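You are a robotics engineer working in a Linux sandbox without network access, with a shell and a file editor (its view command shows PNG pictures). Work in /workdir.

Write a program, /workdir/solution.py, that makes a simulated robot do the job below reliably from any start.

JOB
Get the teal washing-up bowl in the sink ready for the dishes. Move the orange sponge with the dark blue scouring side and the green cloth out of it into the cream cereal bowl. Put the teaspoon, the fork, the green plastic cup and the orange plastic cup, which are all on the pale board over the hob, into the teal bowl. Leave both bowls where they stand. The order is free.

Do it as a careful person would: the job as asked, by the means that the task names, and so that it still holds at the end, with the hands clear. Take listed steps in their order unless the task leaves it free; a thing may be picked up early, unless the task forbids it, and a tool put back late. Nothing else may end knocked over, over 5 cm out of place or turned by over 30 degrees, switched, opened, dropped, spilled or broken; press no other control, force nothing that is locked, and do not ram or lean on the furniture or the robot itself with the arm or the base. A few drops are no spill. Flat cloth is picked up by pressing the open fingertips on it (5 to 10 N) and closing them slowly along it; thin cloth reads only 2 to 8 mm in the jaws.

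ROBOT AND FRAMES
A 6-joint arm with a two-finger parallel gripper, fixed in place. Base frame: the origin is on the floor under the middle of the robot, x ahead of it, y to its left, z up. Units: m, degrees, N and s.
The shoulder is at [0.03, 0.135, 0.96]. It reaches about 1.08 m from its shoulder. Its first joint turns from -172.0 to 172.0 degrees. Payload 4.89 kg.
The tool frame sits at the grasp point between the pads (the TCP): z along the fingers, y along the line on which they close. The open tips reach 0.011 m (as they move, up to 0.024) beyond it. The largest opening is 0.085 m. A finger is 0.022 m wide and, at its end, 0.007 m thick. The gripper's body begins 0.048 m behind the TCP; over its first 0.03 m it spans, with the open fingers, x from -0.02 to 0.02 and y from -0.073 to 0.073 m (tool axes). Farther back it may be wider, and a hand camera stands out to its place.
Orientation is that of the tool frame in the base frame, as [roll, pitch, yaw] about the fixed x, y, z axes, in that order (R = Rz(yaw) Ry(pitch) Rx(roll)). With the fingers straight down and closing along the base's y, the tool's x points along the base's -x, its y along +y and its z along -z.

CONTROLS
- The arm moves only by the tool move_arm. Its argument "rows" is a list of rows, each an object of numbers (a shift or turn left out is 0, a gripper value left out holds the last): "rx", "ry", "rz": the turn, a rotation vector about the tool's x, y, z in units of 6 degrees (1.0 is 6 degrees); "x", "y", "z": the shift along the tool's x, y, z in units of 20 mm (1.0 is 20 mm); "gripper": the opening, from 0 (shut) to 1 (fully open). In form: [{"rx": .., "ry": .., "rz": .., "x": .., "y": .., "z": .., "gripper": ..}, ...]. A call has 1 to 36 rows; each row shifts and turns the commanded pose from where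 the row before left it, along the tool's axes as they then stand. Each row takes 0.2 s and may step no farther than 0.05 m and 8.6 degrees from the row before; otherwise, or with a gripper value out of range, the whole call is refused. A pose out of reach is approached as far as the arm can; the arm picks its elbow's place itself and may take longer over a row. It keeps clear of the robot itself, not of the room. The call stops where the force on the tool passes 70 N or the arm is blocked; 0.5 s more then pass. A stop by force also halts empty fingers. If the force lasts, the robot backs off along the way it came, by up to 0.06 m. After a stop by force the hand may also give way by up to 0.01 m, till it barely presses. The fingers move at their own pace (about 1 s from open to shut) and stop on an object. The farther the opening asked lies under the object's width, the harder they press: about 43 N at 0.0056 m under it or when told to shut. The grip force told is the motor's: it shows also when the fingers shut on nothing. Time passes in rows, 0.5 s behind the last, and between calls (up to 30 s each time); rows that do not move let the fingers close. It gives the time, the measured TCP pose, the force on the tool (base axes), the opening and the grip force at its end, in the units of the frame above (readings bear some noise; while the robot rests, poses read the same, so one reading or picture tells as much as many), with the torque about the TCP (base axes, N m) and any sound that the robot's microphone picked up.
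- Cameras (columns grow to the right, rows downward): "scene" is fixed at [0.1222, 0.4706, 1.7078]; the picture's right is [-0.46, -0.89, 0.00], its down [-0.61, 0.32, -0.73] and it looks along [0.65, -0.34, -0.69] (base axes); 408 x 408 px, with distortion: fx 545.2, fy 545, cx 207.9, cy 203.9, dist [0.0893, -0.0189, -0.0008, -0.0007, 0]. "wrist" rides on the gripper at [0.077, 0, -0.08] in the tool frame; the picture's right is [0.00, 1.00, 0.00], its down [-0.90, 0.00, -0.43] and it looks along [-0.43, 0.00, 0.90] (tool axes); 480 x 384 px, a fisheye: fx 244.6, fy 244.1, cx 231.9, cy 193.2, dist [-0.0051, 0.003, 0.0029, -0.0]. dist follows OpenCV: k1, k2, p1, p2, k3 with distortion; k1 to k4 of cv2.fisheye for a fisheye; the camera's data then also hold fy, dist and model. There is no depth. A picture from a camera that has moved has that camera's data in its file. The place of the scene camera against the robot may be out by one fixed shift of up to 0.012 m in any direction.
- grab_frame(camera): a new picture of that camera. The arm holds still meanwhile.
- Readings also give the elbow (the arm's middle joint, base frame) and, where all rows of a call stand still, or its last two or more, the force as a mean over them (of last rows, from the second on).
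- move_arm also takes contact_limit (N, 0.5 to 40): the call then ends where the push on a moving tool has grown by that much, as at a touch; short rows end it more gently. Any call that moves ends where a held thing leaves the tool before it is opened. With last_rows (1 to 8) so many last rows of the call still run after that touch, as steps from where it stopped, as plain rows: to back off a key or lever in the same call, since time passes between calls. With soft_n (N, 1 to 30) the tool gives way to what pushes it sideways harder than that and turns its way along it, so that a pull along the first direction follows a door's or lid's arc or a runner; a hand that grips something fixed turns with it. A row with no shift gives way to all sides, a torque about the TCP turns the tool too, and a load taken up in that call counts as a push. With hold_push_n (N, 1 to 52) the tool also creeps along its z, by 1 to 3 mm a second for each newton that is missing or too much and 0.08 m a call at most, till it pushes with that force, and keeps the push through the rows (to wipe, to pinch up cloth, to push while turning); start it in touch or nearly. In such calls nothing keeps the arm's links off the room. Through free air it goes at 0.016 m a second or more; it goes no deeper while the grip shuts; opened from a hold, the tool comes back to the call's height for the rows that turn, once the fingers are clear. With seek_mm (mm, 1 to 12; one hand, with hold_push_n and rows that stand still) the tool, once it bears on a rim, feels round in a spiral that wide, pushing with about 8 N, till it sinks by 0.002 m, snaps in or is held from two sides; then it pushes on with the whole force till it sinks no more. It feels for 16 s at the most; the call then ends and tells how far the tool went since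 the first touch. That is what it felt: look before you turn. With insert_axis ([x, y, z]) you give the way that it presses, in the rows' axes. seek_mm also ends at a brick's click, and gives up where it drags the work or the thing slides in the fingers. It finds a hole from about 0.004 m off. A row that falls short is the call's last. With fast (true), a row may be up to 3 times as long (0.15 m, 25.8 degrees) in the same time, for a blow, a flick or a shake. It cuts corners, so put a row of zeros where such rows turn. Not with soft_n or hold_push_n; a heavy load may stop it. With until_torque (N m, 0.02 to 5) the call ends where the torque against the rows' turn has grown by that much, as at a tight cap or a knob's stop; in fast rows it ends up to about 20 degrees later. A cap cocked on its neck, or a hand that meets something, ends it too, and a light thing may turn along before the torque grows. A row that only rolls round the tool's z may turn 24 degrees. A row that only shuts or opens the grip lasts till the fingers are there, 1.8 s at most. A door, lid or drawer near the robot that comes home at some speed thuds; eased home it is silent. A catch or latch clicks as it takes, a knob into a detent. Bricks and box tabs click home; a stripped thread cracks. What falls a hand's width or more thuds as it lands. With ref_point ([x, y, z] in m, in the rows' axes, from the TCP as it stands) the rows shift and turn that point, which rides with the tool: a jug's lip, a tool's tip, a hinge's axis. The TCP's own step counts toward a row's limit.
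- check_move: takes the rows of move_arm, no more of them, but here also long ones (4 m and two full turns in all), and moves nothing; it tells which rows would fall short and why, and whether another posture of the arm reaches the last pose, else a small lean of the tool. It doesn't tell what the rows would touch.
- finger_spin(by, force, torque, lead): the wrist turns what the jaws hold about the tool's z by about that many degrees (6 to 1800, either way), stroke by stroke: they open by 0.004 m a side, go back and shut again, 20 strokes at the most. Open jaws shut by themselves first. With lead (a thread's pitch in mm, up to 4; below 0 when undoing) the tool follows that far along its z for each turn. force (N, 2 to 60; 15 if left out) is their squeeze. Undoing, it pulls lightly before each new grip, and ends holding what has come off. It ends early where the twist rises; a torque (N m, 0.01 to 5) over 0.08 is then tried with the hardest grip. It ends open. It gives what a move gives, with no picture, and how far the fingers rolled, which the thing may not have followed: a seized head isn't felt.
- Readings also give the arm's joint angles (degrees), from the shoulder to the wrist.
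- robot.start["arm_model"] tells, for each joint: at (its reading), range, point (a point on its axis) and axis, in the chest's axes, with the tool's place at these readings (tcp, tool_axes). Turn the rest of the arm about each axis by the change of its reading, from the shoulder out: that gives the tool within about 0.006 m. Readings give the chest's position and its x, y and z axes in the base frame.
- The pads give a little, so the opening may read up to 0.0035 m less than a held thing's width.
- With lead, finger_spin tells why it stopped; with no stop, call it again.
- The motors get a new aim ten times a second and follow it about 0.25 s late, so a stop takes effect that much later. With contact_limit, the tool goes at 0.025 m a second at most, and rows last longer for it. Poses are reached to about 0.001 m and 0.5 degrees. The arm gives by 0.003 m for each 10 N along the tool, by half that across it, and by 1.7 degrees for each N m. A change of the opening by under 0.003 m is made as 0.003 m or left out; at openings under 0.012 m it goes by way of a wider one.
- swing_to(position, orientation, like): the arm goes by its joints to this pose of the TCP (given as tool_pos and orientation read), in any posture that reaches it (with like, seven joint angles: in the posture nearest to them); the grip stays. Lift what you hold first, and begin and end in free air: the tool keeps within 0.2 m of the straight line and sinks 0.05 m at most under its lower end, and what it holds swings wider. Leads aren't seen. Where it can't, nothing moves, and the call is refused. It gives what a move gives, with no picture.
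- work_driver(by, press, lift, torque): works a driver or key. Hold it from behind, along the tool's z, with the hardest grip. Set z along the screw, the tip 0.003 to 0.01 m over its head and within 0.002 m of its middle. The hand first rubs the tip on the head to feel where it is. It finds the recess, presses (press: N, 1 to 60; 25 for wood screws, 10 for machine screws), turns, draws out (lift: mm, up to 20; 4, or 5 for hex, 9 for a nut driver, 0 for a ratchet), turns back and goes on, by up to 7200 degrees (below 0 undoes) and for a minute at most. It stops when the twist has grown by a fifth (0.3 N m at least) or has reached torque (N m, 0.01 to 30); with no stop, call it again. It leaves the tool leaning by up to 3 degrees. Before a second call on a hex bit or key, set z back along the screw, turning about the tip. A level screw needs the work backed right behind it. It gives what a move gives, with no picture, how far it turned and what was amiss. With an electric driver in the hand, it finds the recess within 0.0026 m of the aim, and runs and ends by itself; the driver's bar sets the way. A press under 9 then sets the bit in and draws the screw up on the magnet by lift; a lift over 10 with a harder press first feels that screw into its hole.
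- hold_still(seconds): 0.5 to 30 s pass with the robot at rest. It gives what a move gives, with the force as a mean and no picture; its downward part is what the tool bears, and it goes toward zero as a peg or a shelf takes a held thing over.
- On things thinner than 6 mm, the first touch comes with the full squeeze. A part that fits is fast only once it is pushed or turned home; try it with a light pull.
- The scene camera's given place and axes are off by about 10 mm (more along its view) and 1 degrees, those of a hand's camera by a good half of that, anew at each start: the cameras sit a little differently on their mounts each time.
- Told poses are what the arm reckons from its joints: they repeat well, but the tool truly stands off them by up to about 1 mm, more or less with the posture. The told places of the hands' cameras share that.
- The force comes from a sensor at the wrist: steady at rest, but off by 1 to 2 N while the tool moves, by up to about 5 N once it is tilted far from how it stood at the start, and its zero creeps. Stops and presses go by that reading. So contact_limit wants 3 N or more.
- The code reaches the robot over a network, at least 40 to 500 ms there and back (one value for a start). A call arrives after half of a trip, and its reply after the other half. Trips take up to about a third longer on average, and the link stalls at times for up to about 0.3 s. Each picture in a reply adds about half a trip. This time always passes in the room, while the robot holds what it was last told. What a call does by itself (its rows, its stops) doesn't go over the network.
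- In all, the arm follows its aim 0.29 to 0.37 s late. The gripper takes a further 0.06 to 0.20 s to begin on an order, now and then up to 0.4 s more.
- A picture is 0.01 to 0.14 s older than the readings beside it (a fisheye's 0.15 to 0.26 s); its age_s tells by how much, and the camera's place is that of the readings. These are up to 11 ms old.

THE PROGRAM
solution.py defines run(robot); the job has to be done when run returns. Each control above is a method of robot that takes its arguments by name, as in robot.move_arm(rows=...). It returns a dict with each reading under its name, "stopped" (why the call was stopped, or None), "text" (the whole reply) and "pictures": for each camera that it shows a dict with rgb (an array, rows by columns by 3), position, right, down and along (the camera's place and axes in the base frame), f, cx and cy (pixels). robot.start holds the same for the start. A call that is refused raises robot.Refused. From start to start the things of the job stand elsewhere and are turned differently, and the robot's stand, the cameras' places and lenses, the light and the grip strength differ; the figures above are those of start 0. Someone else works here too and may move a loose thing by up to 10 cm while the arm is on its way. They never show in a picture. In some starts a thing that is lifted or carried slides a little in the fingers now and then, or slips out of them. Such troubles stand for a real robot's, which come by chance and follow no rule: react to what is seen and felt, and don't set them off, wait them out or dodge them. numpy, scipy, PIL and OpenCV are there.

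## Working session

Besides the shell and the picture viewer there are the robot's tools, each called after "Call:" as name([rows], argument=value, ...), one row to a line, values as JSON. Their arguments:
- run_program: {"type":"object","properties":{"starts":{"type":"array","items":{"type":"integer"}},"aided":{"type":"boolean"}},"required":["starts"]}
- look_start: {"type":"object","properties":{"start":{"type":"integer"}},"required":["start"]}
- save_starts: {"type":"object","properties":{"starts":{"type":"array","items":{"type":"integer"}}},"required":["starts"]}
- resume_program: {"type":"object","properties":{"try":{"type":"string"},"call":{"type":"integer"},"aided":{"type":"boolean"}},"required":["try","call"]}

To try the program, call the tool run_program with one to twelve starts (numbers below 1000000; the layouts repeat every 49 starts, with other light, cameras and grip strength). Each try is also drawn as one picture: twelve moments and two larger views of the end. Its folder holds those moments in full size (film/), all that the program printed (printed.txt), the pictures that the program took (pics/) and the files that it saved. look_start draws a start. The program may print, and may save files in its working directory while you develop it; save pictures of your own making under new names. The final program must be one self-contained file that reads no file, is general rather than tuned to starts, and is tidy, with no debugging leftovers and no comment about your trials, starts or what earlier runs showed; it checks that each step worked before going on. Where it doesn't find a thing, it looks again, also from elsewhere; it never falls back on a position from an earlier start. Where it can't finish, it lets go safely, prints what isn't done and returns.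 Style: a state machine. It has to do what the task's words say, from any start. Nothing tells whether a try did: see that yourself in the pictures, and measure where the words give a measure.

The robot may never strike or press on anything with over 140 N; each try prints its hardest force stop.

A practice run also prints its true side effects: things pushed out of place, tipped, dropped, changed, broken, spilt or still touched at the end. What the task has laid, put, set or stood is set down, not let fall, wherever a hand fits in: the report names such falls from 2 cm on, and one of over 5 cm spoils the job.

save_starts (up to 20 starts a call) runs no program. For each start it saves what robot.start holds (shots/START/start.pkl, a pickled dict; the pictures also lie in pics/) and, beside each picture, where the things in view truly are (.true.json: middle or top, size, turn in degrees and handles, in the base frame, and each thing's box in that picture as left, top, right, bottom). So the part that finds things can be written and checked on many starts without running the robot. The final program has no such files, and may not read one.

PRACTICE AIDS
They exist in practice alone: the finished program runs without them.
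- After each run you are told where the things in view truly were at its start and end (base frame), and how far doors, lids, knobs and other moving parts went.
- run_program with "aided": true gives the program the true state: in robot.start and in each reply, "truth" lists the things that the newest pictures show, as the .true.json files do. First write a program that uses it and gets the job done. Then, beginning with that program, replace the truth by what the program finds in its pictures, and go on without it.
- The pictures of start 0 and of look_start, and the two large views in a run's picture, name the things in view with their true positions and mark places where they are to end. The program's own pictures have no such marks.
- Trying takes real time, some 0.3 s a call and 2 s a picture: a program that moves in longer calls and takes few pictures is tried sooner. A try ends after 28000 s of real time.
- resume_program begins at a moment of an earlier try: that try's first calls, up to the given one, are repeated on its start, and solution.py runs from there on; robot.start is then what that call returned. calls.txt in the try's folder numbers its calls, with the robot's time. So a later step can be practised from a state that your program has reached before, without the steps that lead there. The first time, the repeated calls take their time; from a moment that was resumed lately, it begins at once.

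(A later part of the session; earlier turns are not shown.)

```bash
        return self.snap()

    def look_over(self, point, z):
        return self.look_from(self.overhead(point, z))

    def look_at_basin(self):
        view = self.look_over(self.basin + [-0.03, 0.01, 0], CRUISE_Z)
        self.follow("basin", [view])
        return view

    def look_at_board(self):
        return [self.look_over(self.board.centre + shift, 1.14)
                for shift in ([0, -0.13, 0], [0.02, 0.06, 0], [-0.12, 0.03, 0])]

    def follow(self, name, views):
        """Find a bowl again, at or near its last place; tells whether it was seen."""
        pose = find_upright(views, SHAPES[name],
                            plan_grid(self.poses[name].centre, 0.12, 0.12, 0.01))
        if pose is not None:
            self.poses[name] = pose
        return pose is not None

    def balance_colours(self, view):
        """Take the board to be a neutral grey."""
        spots = self.board.apply(plan_grid(np.array([-0.03, 0.05, 0]), 0.13, 0.11, 0.015))
        pixels = view.project(spots)
        rgb = view.sample(view.rgb, pixels)[view.sample(view.clear, pixels) > 0.99] + 1e-3
        self.camera.gain = self.camera.gain / np.median(rgb / rgb.mean(1, keepdims=True), 0)

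    def cutlery_on_board(self, views, names, middle, half):
        plan = PlanMap(level(middle, BOARD_Z + CUTLERY_RISE), half)
        covers = [pose.apply(SHAPES[name].hull) for name, pose in self.poses.items()
                  if name in ("bowl",) + CUPS]
        odd, seen = plan.clutter(views, self.on_board(plan.points, 0.006), covers)
        return plan.find_cutlery(names, odd, seen)


E
cat > src/40_things.py <<'E'
# ------------------------------------------------------------------------------ things

def best_of(options, what):
    """The option of highest merit among (merit, option) pairs."""
    merit, option = max(options, key=lambda o: o[0], default=(None, None))
    if option is None:
        raise Trouble(f"no room for the hand to {what}")
    return option


def roominess(gap):
    """Merit of a clearance: more is better, up to what is plenty."""
    return 1000 * min(gap, 0.02)


class Thing:
    """One thing to be moved. The state machine calls find, grasp, place and arrived in turn."""

    colours = ()

    def __init__(self, name, kitchen):
        self.name, self.kitchen, self.arm = name, kitchen, kitchen.arm

    @property
    def pose(self):
        return self.kitchen.poses[self.name]

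    def remember(self, pose):
        if pose is None:
            self.kitchen.poses.pop(self.name, None)
        else:
            self.kitchen.poses[self.name] = pose
        return pose is not None

    def holding(self):
        low, high = self.grip_widths
        return low < self.arm.width < high and self.arm.squeeze > 4

    def check_hold(self):
        if not self.holding():
            raise Trouble(f"the {self.name} is not in the hand (opening {self.arm.width:.4f})")

    def hover_over(self, home, aim_for, height, step=0.03):
        """Carry the thing to a bowl, and see that the bowl is still there."""
        for _ in range(3):
            before = self.kitchen.poses[home].centre
            self.arm.travel(self.arm.within_reach(aim_for(before)), height, step=step)
            self.check_hold()
            self.kitchen.follow(home, [self.kitchen.snap()])
            if apart(before, self.kitchen.poses[home].centre) < 0.015:
                return


class Cloth(Thing):
    colours = ("lime",)
    grip_widths = (0.0012, 0.04)
    CARRY_Z = 1.18

    def patch(self, views, middle, half):
        """The points of the largest patch of cloth around this place; none if there is none."""
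        axis = np.arange(-half, half, 0.005)
        spots = middle + corners(axis, axis, (0.0,)).reshape(len(axis), len(axis), 3)
        spots[..., 2] = self.kitchen.ground(spots) + 0.015
        blobs = triangulate_blob(views, self.colours, spots)
        return blobs[0] if blobs and len(blobs[0]) > 80 else np.zeros((0, 3))

    def in_basin(self, view):
        patch = self.patch([view], self.kitchen.basin, 0.1)
        return patch[[self.kitchen.in_basin(p) for p in patch]]

    def find(self):
        patch = self.in_basin(self.kitchen.look_at_basin())
        if not len(patch):
            raise Trouble("the cloth is not in sight")
        self.spot = patch.mean(0)

    def grasp(self):
        kitchen, arm = self.kitchen, self.arm
        spot = level(self.spot, float(kitchen.ground(self.spot)) + 0.03)
        tree, out = kitchen.obstacles(), arm.azimuth(spot)
        options = []
        for facing, lean in itertools.product((20, -35, 45, -60, 90, 150, -150), (8, 16)):
            aim = Aim(spot, out + facing - 180, lean, out)
            if arm.reaches(aim, aim.by(UP * 0.15)):
                gap = clearance(tree, [aim.by(UP * z) for z in (0, 0.05, 0.1, 0.15)], 0.06)
                options.append((roominess(gap) - abs(facing - 20) / 15 - lean / 4, aim))
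        aim = best_of(options, "take the cloth")
        arm.travel(aim.by([-0.03, 0, 0.2]), CRUISE_Z, opening=0.06)
        arm.move(aim.by(UP * 0.06))
        arm.feel(aim.by(UP * -0.035), 4)
        arm.grip(0.06, 0.06, 0.06, hold_push_n=7)
        arm.grip(*np.linspace(0.055, 0, 12), hold_push_n=7)
        arm.grip(0, 0)
        arm.move(aim.by(UP * 0.1), aim.by([-0.04, 0, 0.2]), step=0.02)

    def place(self):
        kitchen, arm = self.kitchen, self.arm
        out = arm.azimuth(kitchen.bowl)
        self.hover_over("bowl", lambda bowl: Aim(level(bowl, self.CARRY_Z) - 0.09 * along(out + 20),
                                                 out - 160), self.CARRY_Z, 0.025)
        above = arm.within_reach(Aim(level(kitchen.bowl, self.CARRY_Z - 0.02), out - 160, 10, out))
        arm.move(above, step=0.02)
        low = Aim(level(kitchen.bowl, BOWL_RIM_Z + 0.005), out - 100)
        arm.move(Aim(level(kitchen.bowl, 1.05), out - 160), low, step=0.008)
        arm.feel(low.at_height(0.945), 6)
        arm.grip(0.026, 0.026)
        arm.move(low.at_height(1.07), step=0.02)

    def arrived(self):
        view = self.kitchen.look_over(self.kitchen.bowl, 1.1)
        self.kitchen.follow("bowl", [view])
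        patch = self.patch([view], self.kitchen.bowl, 0.15)
        return len(patch) > 0 and apart(patch.mean(0), self.kitchen.bowl) < 0.035


class Sponge(Thing):
    colours = ("orange", "blue")
    grip_widths = (0.004, 0.09)
    CARRY_Z = 1.13

    def seek(self, views, middle, low, half=0.12):
        axis = np.arange(-half, half, 0.008)
        heights = np.arange(low, low + 0.12, 0.008)
        spots = level(middle) + corners(axis, axis, heights).reshape(len(axis), -1, len(heights), 3)
        return self.remember(fit_sponge(views, spots))

    def look_in_basin(self):
        kitchen = self.kitchen
        views = [kitchen.look_from(Aim(level(kitchen.basin + shift, z), spin, 10, 0))
                 for shift, z, spin in (([-0.04, 0.0, 0], 1.0, 75), ([-0.03, -0.01, 0], 1.0, 15))]
        return self.seek(views, kitchen.basin, BASIN_FLOOR_Z, 0.11)

    def find(self):
        if not self.look_in_basin():
            raise Trouble("the sponge is not in sight")

    def stance(self):
        """The middle of the top edge, the heading it leans toward, and by how much."""
        normal = self.pose.axes[:, 2] * math.copysign(1, self.pose.axes[2, 2])
        top = self.pose.centre + SPONGE_HALF[1] * unit(UP - normal * normal[2])
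        return top, heading_of(-normal), math.degrees(math.asin(normal[2]))

    def reach_for_edge(self, point, heading, opening):
        """An aim at this point whose fingers close along the heading."""
        tree, options = self.kitchen.obstacles("sponge"), []
        for spin, lean, flip in itertools.product((90, -90), (0, 8, 16, 24), (0, 180)):
            aim = Aim(point, heading + spin, lean, heading + spin + flip)
            if self.arm.reaches(aim, aim.back(0.1)):
                gap = clearance(tree, [aim, aim.back(0.05), aim.back(0.1)], opening)
                options.append((roominess(gap) - abs(lean - 8) / 3 - abs(wrap(aim.spin)) / 60, aim))
        return best_of(options, "take the sponge")

    def approach(self, aim, opening):
        over = level(self.kitchen.basin + [-0.03, 0, 0], 1.0)
        self.arm.move(aim.at(over), aim.back(0.08), aim.by(UP * 0.025), opening=opening)

    def stand_up(self, top, heading, tilt):
        """Draw the top edge off the wall, so that a finger fits behind it."""
        aim = self.reach_for_edge(top + UP * 0.021 + 0.002 * along(heading), heading, 0.0)
        self.approach(aim, 0.0)
        self.arm.feel(aim.by(UP * -0.003))
        pull = 2 * SPONGE_HALF[1] * math.sin(math.radians(tilt)) + 0.004
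        self.arm.move(self.arm.aim.by(-pull * along(heading)), step=0.005)
        self.arm.move(self.arm.aim.by(UP * 0.02), step=0.004)
        self.arm.move(self.arm.aim.back(0.08))

    def grasp(self):
        for _ in range(3):
            top, heading, tilt = self.stance()
            print("sponge", self.pose.centre.round(4), top.round(4), round(heading), round(tilt), self.pose.score)
            behind = top + 0.033 * along(heading)
            if tilt > 40:
                raise Trouble("the sponge lies flat")
            if self.kitchen.ground(behind) < top[2] - 0.02 or tilt < 6:
                break
            self.stand_up(top, heading, tilt)
            self.find()
        aim = self.reach_for_edge(top - UP * 0.003, heading, 0.05)
        self.approach(aim.by(UP * 0.01), 0.05)
        self.arm.feel(aim, 4)
        self.arm.grip(0.025)
        self.arm.grip(0.01)
        self.arm.move(aim.by(UP * 0.03), aim.at(level(self.kitchen.basin + [-0.03, 0, 0], 1.0)),
                      step=0.02)

    def plan_lay(self, bowl):
        """An aim that brings the sponge in sideways, its middle over the bowl's."""
        tree, options = self.kitchen.obstacles("bowl", "sponge"), []
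        for toward, spin in itertools.product(range(-90, 136, 15), (-90, 90)):
            aim = Aim(level(bowl, 0.99) - 0.026 * along(toward), toward + spin, 48, toward)
            path = [aim, aim.back(0.06), aim.by(UP * 0.1)]
            if self.arm.reaches(*path):
                options.append((roominess(clearance(tree, path, 0.036) - 0.02)
                                - abs(toward - 90) / 30 - abs(wrap(aim.spin)) / 30, aim))
        return best_of(options, "lay the sponge down")

    def place(self):
        kitchen, arm = self.kitchen, self.arm
        self.remember(None)
        self.hover_over("bowl", lambda bowl: self.plan_lay(bowl).by(UP * 0.12), self.CARRY_Z)
        aim = self.plan_lay(kitchen.bowl)
        arm.move(aim.by(UP * 0.05), step=0.02)
        arm.feel(aim.by(UP * -0.008), 4)
        upper = aim.pose.axes[:, 1] * np.sign(aim.pose.axes[2, 1])
        arm.move(arm.aim.by(0.012 * upper), step=0.003, opening=0.036)
        arm.move(arm.aim.back(0.05), step=0.01)
        self.press()

    def press(self):
        """Push the sponge down into the bowl."""
        bowl = self.kitchen.bowl
        aim = Aim(level(bowl, 1.06), self.arm.azimuth(bowl) + 80)
        self.arm.travel(aim, 1.07, opening=0.033)
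        self.arm.move(aim.at_height(1.035))
        self.arm.feel(aim.at_height(0.97), 12)
        self.arm.move(aim.at_height(CRUISE_Z), step=0.02)

    def arrived(self):
        kitchen = self.kitchen
        views = [kitchen.look_over(kitchen.bowl + shift, 1.12)
                 for shift in ([0, -0.06, 0], [-0.02, 0.05, 0])]
        kitchen.follow("bowl", views)
        if not self.seek(views, kitchen.bowl, 0.93):
            return False
        print("sponge in bowl", (self.pose.centre - kitchen.bowl).round(3), self.stance()[2], self.pose.score)
        return apart(self.pose.centre, kitchen.bowl) < 0.045


class Cutlery(Thing):
    grip_widths = (0.002, 0.02)
    CARRY_Z = 1.12

    def others_on_board(self):
        return [name for name in CUTLERY if name != self.name and name in self.kitchen.poses
                and not self.kitchen.in_basin(self.kitchen.poses[name].centre)]

    def seek(self, views, middle, half):
        found = self.kitchen.cutlery_on_board(views, [self.name] + self.others_on_board(),
                                              middle, half)
        return self.remember(found.get(self.name))

    def find(self):
        kitchen = self.kitchen
        if self.name not in kitchen.poses:
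            if not self.seek(kitchen.look_at_board(), kitchen.board.centre, 0.21):
                raise Trouble(f"the {self.name} is not in sight")

    def plan_grasp(self):
        """The merit of the best way to take the piece, and that aim."""
        arm, tree, options = self.arm, self.kitchen.obstacles(self.name), []
        heading, out = heading_of(self.pose.axes[:, 0]), arm.azimuth(self.pose.centre)
        leans = [(0, 0)] + list(itertools.product((8, 16, 24), (-60, -30, 0, 30, 60)))
        for offset, spin, (lean, side) in itertools.product(
                (-0.005, -0.02, 0.008), (0, 9, -9, 180, 171, 189), leans):
            point = level(self.pose.apply(np.array([offset, 0, 0])), BOARD_Z + 0.023)
            aim = Aim(point, heading + spin, lean, out + side)
            if aim.pose.axes[2, 0] > -0.15 and arm.reaches(aim, aim.back(0.08)):
                gap = clearance(tree, [aim, aim.back(0.04), aim.back(0.08)], 0.03)
                cost = lean / 2 + 300 * abs(offset + 0.005) + abs(wrap(2 * spin)) / 4
                options.append((roominess(gap) - cost, (gap, aim)))
        return best_of(options, f"take the {self.name}")

    def grasp(self):
        kitchen, arm = self.kitchen, self.arm
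        for _ in range(4):
            before, (_, aim) = self.pose, self.plan_grasp()
            view = kitchen.look_from(aim.back(0.08).at_height(1.04))
            if not self.seek([view], kitchen.board.centre, 0.21):
                raise Trouble(f"the {self.name} is no longer where it was")
            print(self.name, self.pose.centre.round(4), heading_of(self.pose.axes[:, 0]), self.pose.score)
            if apart(before.centre, self.pose.centre) < 0.025:
                break
        gap, aim = self.plan_grasp()
        print("gap", gap, aim)
        arm.travel(aim.back(0.07), 1.03, opening=0.03)
        arm.move(aim.back(0.025))
        if not arm.feel(aim.back(-0.008)) or arm.aim.point[2] > aim.point[2] + 0.012:
            raise Trouble(f"the fingers did not come down beside the {self.name}")
        arm.move(arm.aim.by(UP * 0.003), step=0.003)
        arm.grip(0.0)
        self.grip_aim, self.grip_offset = aim, self.pose.local(aim.point)[0]
        arm.move(arm.aim.by(UP * 0.02), aim.back(0.08), step=0.015)

    def plan_lay(self, basin):
        """An aim that lays the piece level across the middle of the washing-up bowl."""
        kitchen, aim = self.kitchen, self.grip_aim
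        lying = [heading_of(pose.axes[:, 0]) for name, pose in kitchen.poses.items()
                 if name in CUTLERY and name != self.name and kitchen.in_basin(pose.centre)]
        forward = np.sign(aim.pose.axes[:, 0] @ self.pose.axes[:, 0])
        tree, options = kitchen.obstacles(*CUTLERY), []
        z = BASIN_FLOOR_Z + (0.056 if self.name == "fork" else 0.025)
        for spin in range(-180, 180, 5):
            point = level(basin, z) - forward * self.grip_offset * along(spin)
            lay = aim.turned(spin - aim.spin).at(point)
            path = [lay.by(UP * rise) for rise in (0, 0.04, 0.08, 0.12)]
            if self.arm.reaches(*path):
                askew = abs(wrap(2 * (spin - (lying[0] if lying else 100)))) / 2
                merit = roominess(clearance(tree, path, 0.026) + 0.008) - askew / 2
                options.append((merit - 2 * (spin > 0), lay))
        return best_of(options, f"lay the {self.name} down")

    def place(self):
        kitchen, arm = self.kitchen, self.arm
        self.hover_over("basin", lambda basin: self.plan_lay(basin).by([-0.03, 0, 0]).at_height(1.02),
                        self.CARRY_Z)
        aim = self.plan_lay(kitchen.basin)
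        arm.move(aim.by(UP * 0.1), aim.by(UP * 0.04), step=0.025)
        arm.feel(aim.at_height(BASIN_FLOOR_Z + 0.018))
        self.check_hold()
        self.laid_z = arm.aim.point[2] - 0.017
        arm.grip(0.026)
        arm.move(aim.by(UP * 0.1), aim.by([-0.03, 0, 0]).at_height(1.0), step=0.025)

    def arrived(self):
        kitchen = self.kitchen
        view = kitchen.look_at_basin()
        plan = PlanMap(level(kitchen.basin, self.laid_z), 0.125)
        inside = np.linalg.norm((plan.points - kitchen.basin)[..., :2], axis=-1) < 0.12
        found = plan.find_cutlery([self.name], *plan.steel(view, inside), least=0.15)
        if found: print(self.name, "in basin", (found[self.name].centre - kitchen.basin).round(3), found[self.name].score)
        return self.remember(found.get(self.name))


class Cup(Thing):
    grip_widths = (0.055, 0.08)
    CARRY_Z = 1.125
    GRIP_HEIGHT = 0.078

    @property
    def colours(self):
        return SHAPES[self.name].colours

    def seek(self, views, middle, half):
        spots = plan_grid(level(middle, BOARD_Z + CUP_HEIGHT / 2), half, half, 0.01)
        return self.remember(find_upright(views, SHAPES[self.name], spots))

    def find(self):
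        kitchen = self.kitchen
        if self.name not in kitchen.poses:
            if not self.seek(kitchen.look_at_board(), kitchen.board.centre, 0.21):
                raise Trouble(f"the {self.name} is not in sight")

    def plan_grasp(self):
        arm, tree, options = self.arm, self.kitchen.obstacles(self.name), []
        point = self.pose.centre + UP * (self.GRIP_HEIGHT - CUP_HEIGHT / 2)
        out = arm.azimuth(point)
        for side, lean in itertools.product((8, 20, 35, 55, 75, -30, -50, -70), range(20, 51, 5)):
            aim = Aim(point, out + side - 180, lean, out + side)
            path = [aim, aim.back(0.04), self.hover(aim), aim.by([-0.02, 0, 0.04])]
            if arm.reaches(*path):
                gap = clearance(tree, path, FULL_OPENING)
                options.append((roominess(gap) - abs(lean - 25) / 3 - abs(side) / 20, (gap, aim)))
        return best_of(options, f"take the {self.name}")

    @staticmethod
    def hover(aim):
        return aim.back(0.06).by(UP * 0.02)

    def grasp(self):
        kitchen, arm = self.kitchen, self.arm
        for _ in range(4):
            before, (_, aim) = self.pose, self.plan_grasp()
            if not self.seek([kitchen.look_from(self.hover(aim))], before.centre, 0.12):
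                raise Trouble(f"the {self.name} is no longer where it was")
            print(self.name, self.pose.centre.round(4))
            if apart(before.centre, self.pose.centre) < 0.008:
                break
        gap, aim = self.plan_grasp()
        print("gap", gap, aim)
        arm.move(aim.back(0.06), step=0.02)
        if arm.feel(aim, 4):
            raise Trouble(f"the fingers touched something on their way to the {self.name}")
        arm.grip(0.07)
        arm.grip(0.066)
        self.grip_aim = aim
        arm.move(aim.by(UP * 0.01), aim.by([-0.02, 0, 0.04]), step=0.015)

    def plan_stand(self, basin):
        """An aim that stands the cup on the bowl's floor, clear of what is there; far side first."""
        kitchen, aim, options = self.kitchen, self.grip_aim, []
        tree, out = kitchen.obstacles(self.name), self.arm.azimuth(basin)
        things = kitchen.obstacles(self.name, "basin")
        for heading, radius in itertools.product(range(0, 360, 10), (0.042, 0.049)):
            foot = level(basin, BASIN_FLOOR_Z) + radius * along(heading)
            room = (things.query(foot + np.outer(np.linspace(0, 0.1, 11), UP))[0]
                    - np.linspace(0.026, 0.037, 11)).min()
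            for side in (8, 25, 45, -30, -50):
                stand = aim.turned(out + side - aim.toward).at(foot + UP * self.GRIP_HEIGHT)
                path = [stand, stand.by(UP * 0.05), stand.by(UP * 0.11), stand.back(0.05)]
                if room > -0.02 and self.arm.reaches(*path):
                    gap = clearance(tree, path, FULL_OPENING)
                    merit = 2 * roominess(room) + roominess(gap + 0.008) - abs(side) / 20
                    options.append((merit + 6 * math.cos(math.radians(heading)), stand))
        return best_of(options, f"stand the {self.name} down")

    def place(self):
        kitchen, arm = self.kitchen, self.arm
        self.hover_over("basin", lambda basin: self.plan_stand(basin).at(
            level(basin + [-0.06, 0.01, 0], 1.05)), self.CARRY_Z)
        aim = self.plan_stand(kitchen.basin)
        arm.move(aim.by(UP * 0.11), aim.by(UP * 0.05), step=0.02)
        arm.feel(aim.by(UP * -0.008))
        self.check_hold()
        print("stand", aim, arm.aim.point)
        arm.grip(FULL_OPENING)
        arm.move(arm.aim.back(0.05), arm.aim.back(0.06).by(UP * 0.07), step=0.015)

    def arrived(self):
        kitchen = self.kitchen
        view = kitchen.look_at_basin()
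        spots = plan_grid(level(kitchen.basin, BASIN_FLOOR_Z + CUP_HEIGHT / 2), 0.08, 0.08, 0.008)
        return self.remember(find_upright([view], SHAPES[self.name], spots))


E
cat > src/50_job.py <<'E'
# ----------------------------------------------------------------------- state machine

class State(Enum):
    LOCATE = auto()
    SURVEY = auto()
    CHOOSE = auto()
    FIND = auto()
    GRASP = auto()
    PLACE = auto()
    VERIFY = auto()
    RECOVER = auto()
    PARK = auto()
    DONE = auto()


class Job:
    """Each state is a method that does its step and names the next state."""

    MOST_TRIES = 3

    def __init__(self, robot):
        self.robot, self.kitchen = robot, Kitchen(robot)
        self.arm = self.kitchen.arm
        self.things = [kind(name, self.kitchen) for kind, name in (
            (Cloth, "cloth"), (Sponge, "sponge"), (Cutlery, "teaspoon"), (Cutlery, "fork"),
            (Cup, "green cup"), (Cup, "orange cup"))]
        self.thing = None
        self.done, self.tries = set(), Counter()

    def run(self):
        state = State.LOCATE
        while state is not State.DONE:
            try:
                state = getattr(self, state.name.lower())()
            except (Trouble, self.robot.Refused) as trouble:
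                print(f"{state.name}: {trouble}")
                state = State.DONE if state in (State.PARK, State.RECOVER) else State.RECOVER
        left = [thing.name for thing in self.things if thing.name not in self.done]
        print("Not done: " + ", ".join(left) if left else "The job is done.")

    def locate(self):
        """Find the washing-up bowl roughly; it tells where the sink and the hob are."""
        kitchen, pictures = self.kitchen, self.robot.start["pictures"]
        spots = plan_grid(np.array([0.8, 0.0, 0.0]), 0.35, 0.6, 0.015)
        for view in (View(pictures["wrist"], kitchen.camera, self.arm.aim.pose, self.arm.width),
                     View(pictures["scene"], Camera())):
            pose = find_upright([view], SHAPES["basin"], spots, 0.4)
            if pose is not None:
                kitchen.sink, kitchen.poses["basin"] = pose.centre, pose
                return State.SURVEY
        return State.DONE

    def survey(self):
        """Look from several sides, calibrate the hand camera, and note what stands where."""
        kitchen, arm = self.kitchen, self.arm
        first = arm.within_reach(Aim(kitchen.sink + [-0.14, 0.31, 1.16], 0))
        arm.move(arm.aim.at([arm.aim.point[0], first.point[1], 1.22]), opening=FULL_OPENING)
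        kitchen.balance_colours(kitchen.look_from(first))
        views = [kitchen.snap(), kitchen.look_from(first.by([0, -0.09, 0]).turned(-85)),
                 kitchen.look_over(kitchen.board.centre + [0.02, 0.04, 0], 1.14),
                 kitchen.look_over(kitchen.board.centre + [0, -0.16, 0], 1.14),
                 kitchen.look_over(kitchen.sink + [-0.03, 0.01, 0], CRUISE_Z)]
        poses = {}
        for name, middle in (("basin", kitchen.sink), ("bowl", level(kitchen.board.centre)),
                             *((cup, kitchen.board.centre + UP * CUP_HEIGHT / 2) for cup in CUPS)):
            for spot in likely_spots(views, SHAPES[name], plan_grid(middle, 0.21, 0.21, 0.01), 1):
                poses[name] = upright(spot)
        calibrate(views, poses)
        kitchen.poses, kitchen.sink = poses, poses["basin"].centre
        poses.update(kitchen.cutlery_on_board(views[:4], list(CUTLERY), kitchen.board.centre, 0.21))
        print(kitchen.camera.mount.round(4), {n: p.centre.round(4) for n, p in poses.items()})
        return State.CHOOSE

    def choose(self):
        left = [thing for thing in self.things
                if thing.name not in self.done and self.tries[thing.name] < self.MOST_TRIES]
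        if not left:
            return State.PARK
        self.thing = left[0]
        self.tries[self.thing.name] += 1
        print(f"Moving the {self.thing.name}.")
        return State.FIND

    def find(self):
        self.thing.find()
        return State.GRASP

    def grasp(self):
        self.thing.grasp()
        self.thing.check_hold()
        self.kitchen.held = self.thing.colours
        return State.PLACE

    def place(self):
        self.thing.place()
        self.kitchen.held = ()
        return State.VERIFY

    def verify(self):
        if not self.thing.arrived():
            raise Trouble(f"the {self.thing.name} is not where it belongs")
        self.done.add(self.thing.name)
        return State.CHOOSE

    def recover(self):
        self.kitchen.held = ()
        self.kitchen.snap(); self.robot.grab_frame(camera="scene")
        self.arm.move(self.arm.within_reach(self.arm.aim.at_height(max(CRUISE_Z, self.arm.aim.point[2]))))
        self.thing.remember(None)
        return State.CHOOSE

    def park(self):
        self.arm.travel(self.kitchen.overhead(self.kitchen.sink + [-0.25, 0.2, 0], 1.22), CRUISE_Z)
        return State.DONE


def run(robot):
    Job(robot).run()
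E
cat > dev/wrap.py <<'E'


# ---- development wrapper
import pickle, time, traceback
_run = run
def run(robot):
    log = open('log.txt', 'w'); n = [0]; calls = [0]
    import builtins
    def say(*a):
        builtins.print(*a, file=log); log.flush()
    globals()['print'] = lambda *a: (say('#', *a), builtins.print(*a) if isinstance(a[0], str) and (a[0].split(':')[0].isupper() or a[0].startswith(('Not done', 'The job'))) else None)
    class Proxy:
        def __getattr__(self, name):
            f = getattr(robot, name)
            if name in ('start', 'Refused'): return f
            def call(**kw):
                r = f(**kw); calls[0] += 1
                if name != 'grab_frame':
                    say(calls[0], name, len(kw.get('rows', [])), {k: v for k, v in kw.items() if k != 'rows'}, 't', r['t'], r['tool_pos'], 'F', r['ft_force'], 'w', r['width'], r['grasp_force'], (r['stopped'] or '')[:70], [l for l in r['text'].split('\n') if 'sound' in l.lower() or 'heard' in l.lower()] or '')
                else:
                    n[0] += 1; cam = kw['camera']; d = dict(r['pictures'][cam])
                    d.update(tp=np.array(r['tool_pos']), tR=Rotation.from_euler('xyz', r['orientation'], degrees=True).as_matrix(), width=r['width'], truth=r.get('truth'), mount=job.kitchen.camera.mount, gain=job.kitchen.camera.gain, held=job.kitchen.held)
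                    pickle.dump(d, open(f'f{n[0]:02d}_{cam}.pkl', 'wb'))
                    say(calls[0], 'picture', n[0], cam, *[f"| {t['name'][-6:]} {t['centre']} {t.get('yaw', '')} {t.get('tilt', '')}" for t in (r.get('truth') or []) if moved(t)])
                return r
            return call
    last = {}
    def moved(t):
        seen = last.setdefault(t['name'], [])
        if any(np.linalg.norm(np.array(t['centre']) - c) < 0.003 for c in seen[-(3 if 'cup' in t['name'] else 1):]): return False
        seen.append(np.array(t['centre'])); return True
    job = Job(Proxy())
    try: job.run()
    except Exception: builtins.print(traceback.format_exc()[-900:]); say(traceback.format_exc())
E
cat > dev/build.sh <<'E'
#!/bin/bash
cd /workdir; if [ "$1" = final ]; then cat src/*.py > solution.py; else cat src/*.py dev/wrap.py > solution.py; fi; python3 -c "import ast;ast.parse(open('/workdir/solution.py').read())"; wc -l solution.py
E
chmod +x dev/build.sh; dev/build.sh
cat > dev/t7.py <<'E'
exec(open('/workdir/dev/lib.py').read())
class R: start=load('shots/4/start.pkl')
a=Arm(R); print(a.__dict__); print(a.posture(a.aim),R.start['joint angles'])
for aim in (Aim(np.array([.7,.1,1.1]),-160,25,20),Aim(np.array([.7,.1,1.1]),60,48,100)):
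    a.note(dict(tool_pos=aim.point,orientation=Rotation.from_matrix(aim.pose.axes).as_euler('xyz',degrees=True),width=0,grasp_force=0,ft_force=[0,0,0])); print(a.aim,a.posture(aim),a.coordinates(aim))
cal=load('dev/cal.pkl')
for s in SURVEYS[:6]:
    st,ds,T=survey(s); cam=Camera(); cam.mount,cam.gain=cal[s]; W=level(T['washing-up bowl']['centre']); t0=time.time()
    vs=[mkview(ds[i],cam) for i in (3,4)]
    axis=np.arange(-.11,.11,.008); h=np.arange(.774,.894,.008)
    p=fit_sponge(vs,W+corners(axis,axis,h).reshape(len(axis),-1,len(h),3)); n=p.axes[:,2]*np.sign(p.axes[2,2])
    print(s,round(time.time()-t0,1),(p.centre-W).round(4),(p.centre+.041*unit(UP-n*n[2])-W).round(4),heading_of(-n),np.degrees(np.arcsin(n[2])),p.score)
E
python3 dev/t7.py
```

```text
1350 solution.py
{'robot': <class '__main__.R'>, 'base': array([ 6.0e-02, -1.0e-04,  9.6e-01]), 'length': np.float64(0.8169396838907335), 'side': np.float64(0.1340041224350408), 'neck': np.float64(0.10006804560299896), 'hand': np.float64(0.2419522145742483), 'opening': 0.085, 'aim': Aim(point=array([ 0.4667, -0.0825,  1.254 ]), spin=-8.726650689751055e-05, lean=0.14142132033507324, toward=-45.000043633253675), 'width': 0.0851, 'squeeze': 0.1, 'force': array([0., 0., 0.])}
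(np.float64(0.20674938557846223), -30.271508702066463, -30.271464350665198) [-30.3, -11.0, 0.0, 83.4, 72.5, 90.0, -30.4]
Aim(point=array([0.7, 0.1, 1.1]), spin=-159.99999999983999, lean=24.99999999997502, toward=20.000000000000032) (np.float64(0.2733454680839994), -7.331563482356844, 154.90100740964638) [ 7.00000000e-01  1.00000000e-01  1.10000000e+00 -1.60000000e+02
  2.34923155e+01  8.55050358e+00]
Aim(point=array([0.7, 0.1, 1.1]), spin=59.99999999993999, lean=47.99999999995203, toward=100.00000000000001) (np.float64(0.1460784105096019), -17.981946668197022, -88.45039586999428) [ 0.7         0.1         1.1        60.         -8.33511253 47.27077214]
0 0.2 [ 0.0251 -0.0687  0.8267] [ 0.0293 -0.0799  0.8659] -69.05483761324403 17.016092848769098 0.765625
6 0.2 [ 0.026  -0.0661  0.8285] [ 0.0305 -0.0775  0.8676] -68.79025537641394 17.415762334792333 0.7734375
9 0.2 [ 0.026  -0.0683  0.823 ] [ 0.0308 -0.0805  0.8619] -68.53636718972017 18.615665902495614 0.6953125
11 0.2 [ 0.0268 -0.0686  0.8225] [ 0.0318 -0.0807  0.8614] -67.5740072095573 18.66692818881534 0.7421875
13 0.2 [ 0.0276 -0.0696  0.8117] [ 0.0337 -0.0834  0.8499] -66.27273963690678 21.52273181405315 0.71875
14 0.2 [ 0.0256 -0.0692  0.824 ] [ 0.0304 -0.081   0.863 ] -67.90313636453902 18.066073960704493 0.71875
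```

Call:
run_program(starts=[0], aided=true)

```text
start 0: the program ran to its end; ended at 5 s after 3 calls; force stops 0; side effects: none; picture: runs/015_start0/film.png
truly, at the start (base frame, m): scouring sponge middle [0.845, -0.229, 0.819]; cereal bowl middle [0.736, 0.152, 0.946], turned 0.0 degrees; microfibre cloth middle [0.824, -0.138, 0.792], its own corners [[0.768, -0.074, 0.842], [0.739, -0.21, 0.805], [0.875, -0.146, 0.812], [0.897, -0.11, 0.824]], 41% lying open; teaspoon middle [0.682, 0.306, 0.919], turned -158.0 degrees; washing-up bowl middle [0.816, -0.161, 0.824], turned -87.0 degrees; fork middle [0.762, 0.408, 0.923], turned -175.0 degrees; plastic cup middle [0.869, 0.163, 0.962], turned 78.0 degrees; plastic cup middle [0.837, 0.315, 0.962], turned 96.0 degrees
truly, at the end (base frame, m): scouring sponge middle [0.845, -0.229, 0.819]; cereal bowl middle [0.736, 0.152, 0.946], turned 0.0 degrees; microfibre cloth middle [0.824, -0.138, 0.792], its own corners [[0.768, -0.074, 0.842], [0.739, -0.21, 0.805], [0.875, -0.146, 0.812], [0.897, -0.11, 0.824]], 41% lying open; teaspoon middle [0.682, 0.306, 0.919], turned -158.0 degrees; washing-up bowl middle [0.816, -0.161, 0.824], turned -87.0 degrees; fork middle [0.762, 0.408, 0.923], turned -175.0 degrees; plastic cup middle [0.869, 0.163, 0.962], turned 78.0 degrees; plastic cup middle [0.837, 0.315, 0.962], turned 96.0 degrees; hob cover board middle [0.737, 0.279, 0.906], turned -93.0 degrees; flame guard middle [0.982, 0.264, 0.978], turned to 94.0 degrees (shut 0.0, open 94.0); rear ring knob middle [0.618, 0.19, 0.749], turned to 0.0 degrees (shut 0.0, open 150.0); front ring knob middle [0.618, 0.1, 0.749], turned to 0.0 degrees (shut 0.0, open 150.0); large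 ring knob middle [0.618, 0.28, 0.749], turned to 0.0 degrees (shut 0.0, open 150.0)
truly, parts that move: flame guard turns from 0 (shut) to 94 (open) degrees: 94 at the start, 94 to 94 on the way, 94 at the end; rear ring knob turns from 0 (shut) to 150 (open) degrees: 0 at the start, 0 to 0 on the way, 0 at the end; front ring knob turns from 0 (shut) to 150 (open) degrees: 0 at the start, 0 to 0 on the way, 0 at the end; large ring knob turns from 0 (shut) to 150 (open) degrees: 0 at the start, 0 to 0 on the way, 0 at the end
on.py", line 1349, in run
    try: job.run()
         ~~~~~~~^^
  File "solution.py", line 1232, in run
    state = getattr(self, state.name.lower())()
  File "solution.py", line 1256, in survey
    kitchen.balance_colours(kitchen.look_from(first))
                            ~~~~~~~~~~~~~~~~~^^^^^^^
  File "solution.py", line 748, in look_from
    return self.snap()
           ~~~~~~~~~^^
  File "solution.py", line 737, in snap
    picture = self.robot.grab_frame(camera="wrist")["pictures"]["wrist"]
              ~~~~~~~~~~~~~~~~~~~~~^^^^^^^^^^^^^^^^
  File "solution.py", line 1338, in call
    d.update(tp=np.array(r['tool_pos']), tR=Rotation.from_euler('xyz', r['orientation'], degrees=True).as_matrix(), width=r['width'], truth=r.get('truth'), mount=job.kitchen.camera.mount, gain=job.kitchen.camera.gain, held=job.kitchen.held)
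                         ~^^^^^^^^^^^^
KeyError: 'tool_pos'
```

```bash
cd /workdir; sed -i "s/tp=np.array(r\['tool_pos'\]), tR=Rotation.from_euler('xyz', r\['orientation'\], degrees=True).as_matrix(), width=r\['width'\]/tp=job.arm.aim.point, tR=job.arm.aim.pose.axes, width=job.arm.width/" dev/wrap.py; dev/build.sh; wc -l src/*
```

```text
1350 solution.py
  107 src/00_head.py
  126 src/10_view.py
  139 src/12_fit.py
  106 src/14_cutlery.py
   36 src/16_soft.py
  154 src/20_arm.py
  116 src/30_kitchen.py
  414 src/40_things.py
  118 src/50_job.py
 1316 total
```

Call:
run_program(starts=[0], aided=true)

```text
start 0: the program ran to its end; ended at 380 s after 164 calls; force stops 0; side effects: none; picture: runs/016_start0/film.png
truly, at the start (base frame, m): scouring sponge middle [0.845, -0.229, 0.819]; cereal bowl middle [0.736, 0.152, 0.946], turned 0.0 degrees; microfibre cloth middle [0.824, -0.138, 0.792], its own corners [[0.768, -0.074, 0.842], [0.739, -0.21, 0.805], [0.875, -0.146, 0.812], [0.897, -0.11, 0.824]], 41% lying open; teaspoon middle [0.682, 0.306, 0.919], turned -158.0 degrees; washing-up bowl middle [0.816, -0.161, 0.824], turned -87.0 degrees; fork middle [0.762, 0.408, 0.923], turned -175.0 degrees; plastic cup middle [0.869, 0.163, 0.962], turned 78.0 degrees; plastic cup middle [0.837, 0.315, 0.962], turned 96.0 degrees
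truly, at the end (base frame, m): scouring sponge middle [0.735, 0.149, 0.984]; cereal bowl middle [0.737, 0.152, 0.946], turned 0.0 degrees; microfibre cloth middle [0.737, 0.154, 0.948], its own corners [[0.715, 0.169, 0.923], [0.695, 0.119, 0.943], [0.754, 0.136, 0.922], [0.746, 0.156, 0.922]], 19% lying open; teaspoon middle [0.817, -0.168, 0.781], turned 100.0 degrees; washing-up bowl middle [0.817, -0.164, 0.824], turned -87.0 degrees; fork middle [0.813, -0.163, 0.816], turned 100.0 degrees; plastic cup middle [0.769, -0.173, 0.824], turned 71.0 degrees; plastic cup middle [0.865, -0.156, 0.824], turned 62.0 degrees; hob cover board middle [0.737, 0.279, 0.906], turned -93.0 degrees
truly, parts that move: flame guard turns from 0 (shut) to 94 (open) degrees: 94 at the start, 94 to 94 on the way, 94 at the end; rear ring knob turns from 0 (shut) to 150 (open) degrees: 0 at the start, 0 to 0 on the way, 0 at the end; front ring knob turns from 0 (shut) to 150 (open) degrees: 0 at the start, 0 to 0 on the way, 0 at the end; large ring knob turns from 0 (shut) to 150 (open) degrees: 0 at the start, 0 to 0 on the way, 0 at the end; folding leaf turns from 0 (shut) to 165 (open) degrees: -0 at the start, -0 to -0 on the way, -0 at the end; sink plug's pull ring turns from 0 (shut) to 180 (open) degrees: -0 at the start, -0 to -0 on the way, -0 at the end; tap spout turns from 0 (shut) to 90 (open) degrees: 0 at the start, 0 to 0 on the way, 0 at the end; hot tap turns from 0 (shut) to 120 (open) degrees: 0 at the start, 0 to 0 on the way, 0 at the end
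GRASP: stopped in row 7: the held thing left the tool; the commanded pose is now the measured one
PLACE: stopped in row 4: the held thing left the tool; the commanded pose is now the measured one
The job is done.
```

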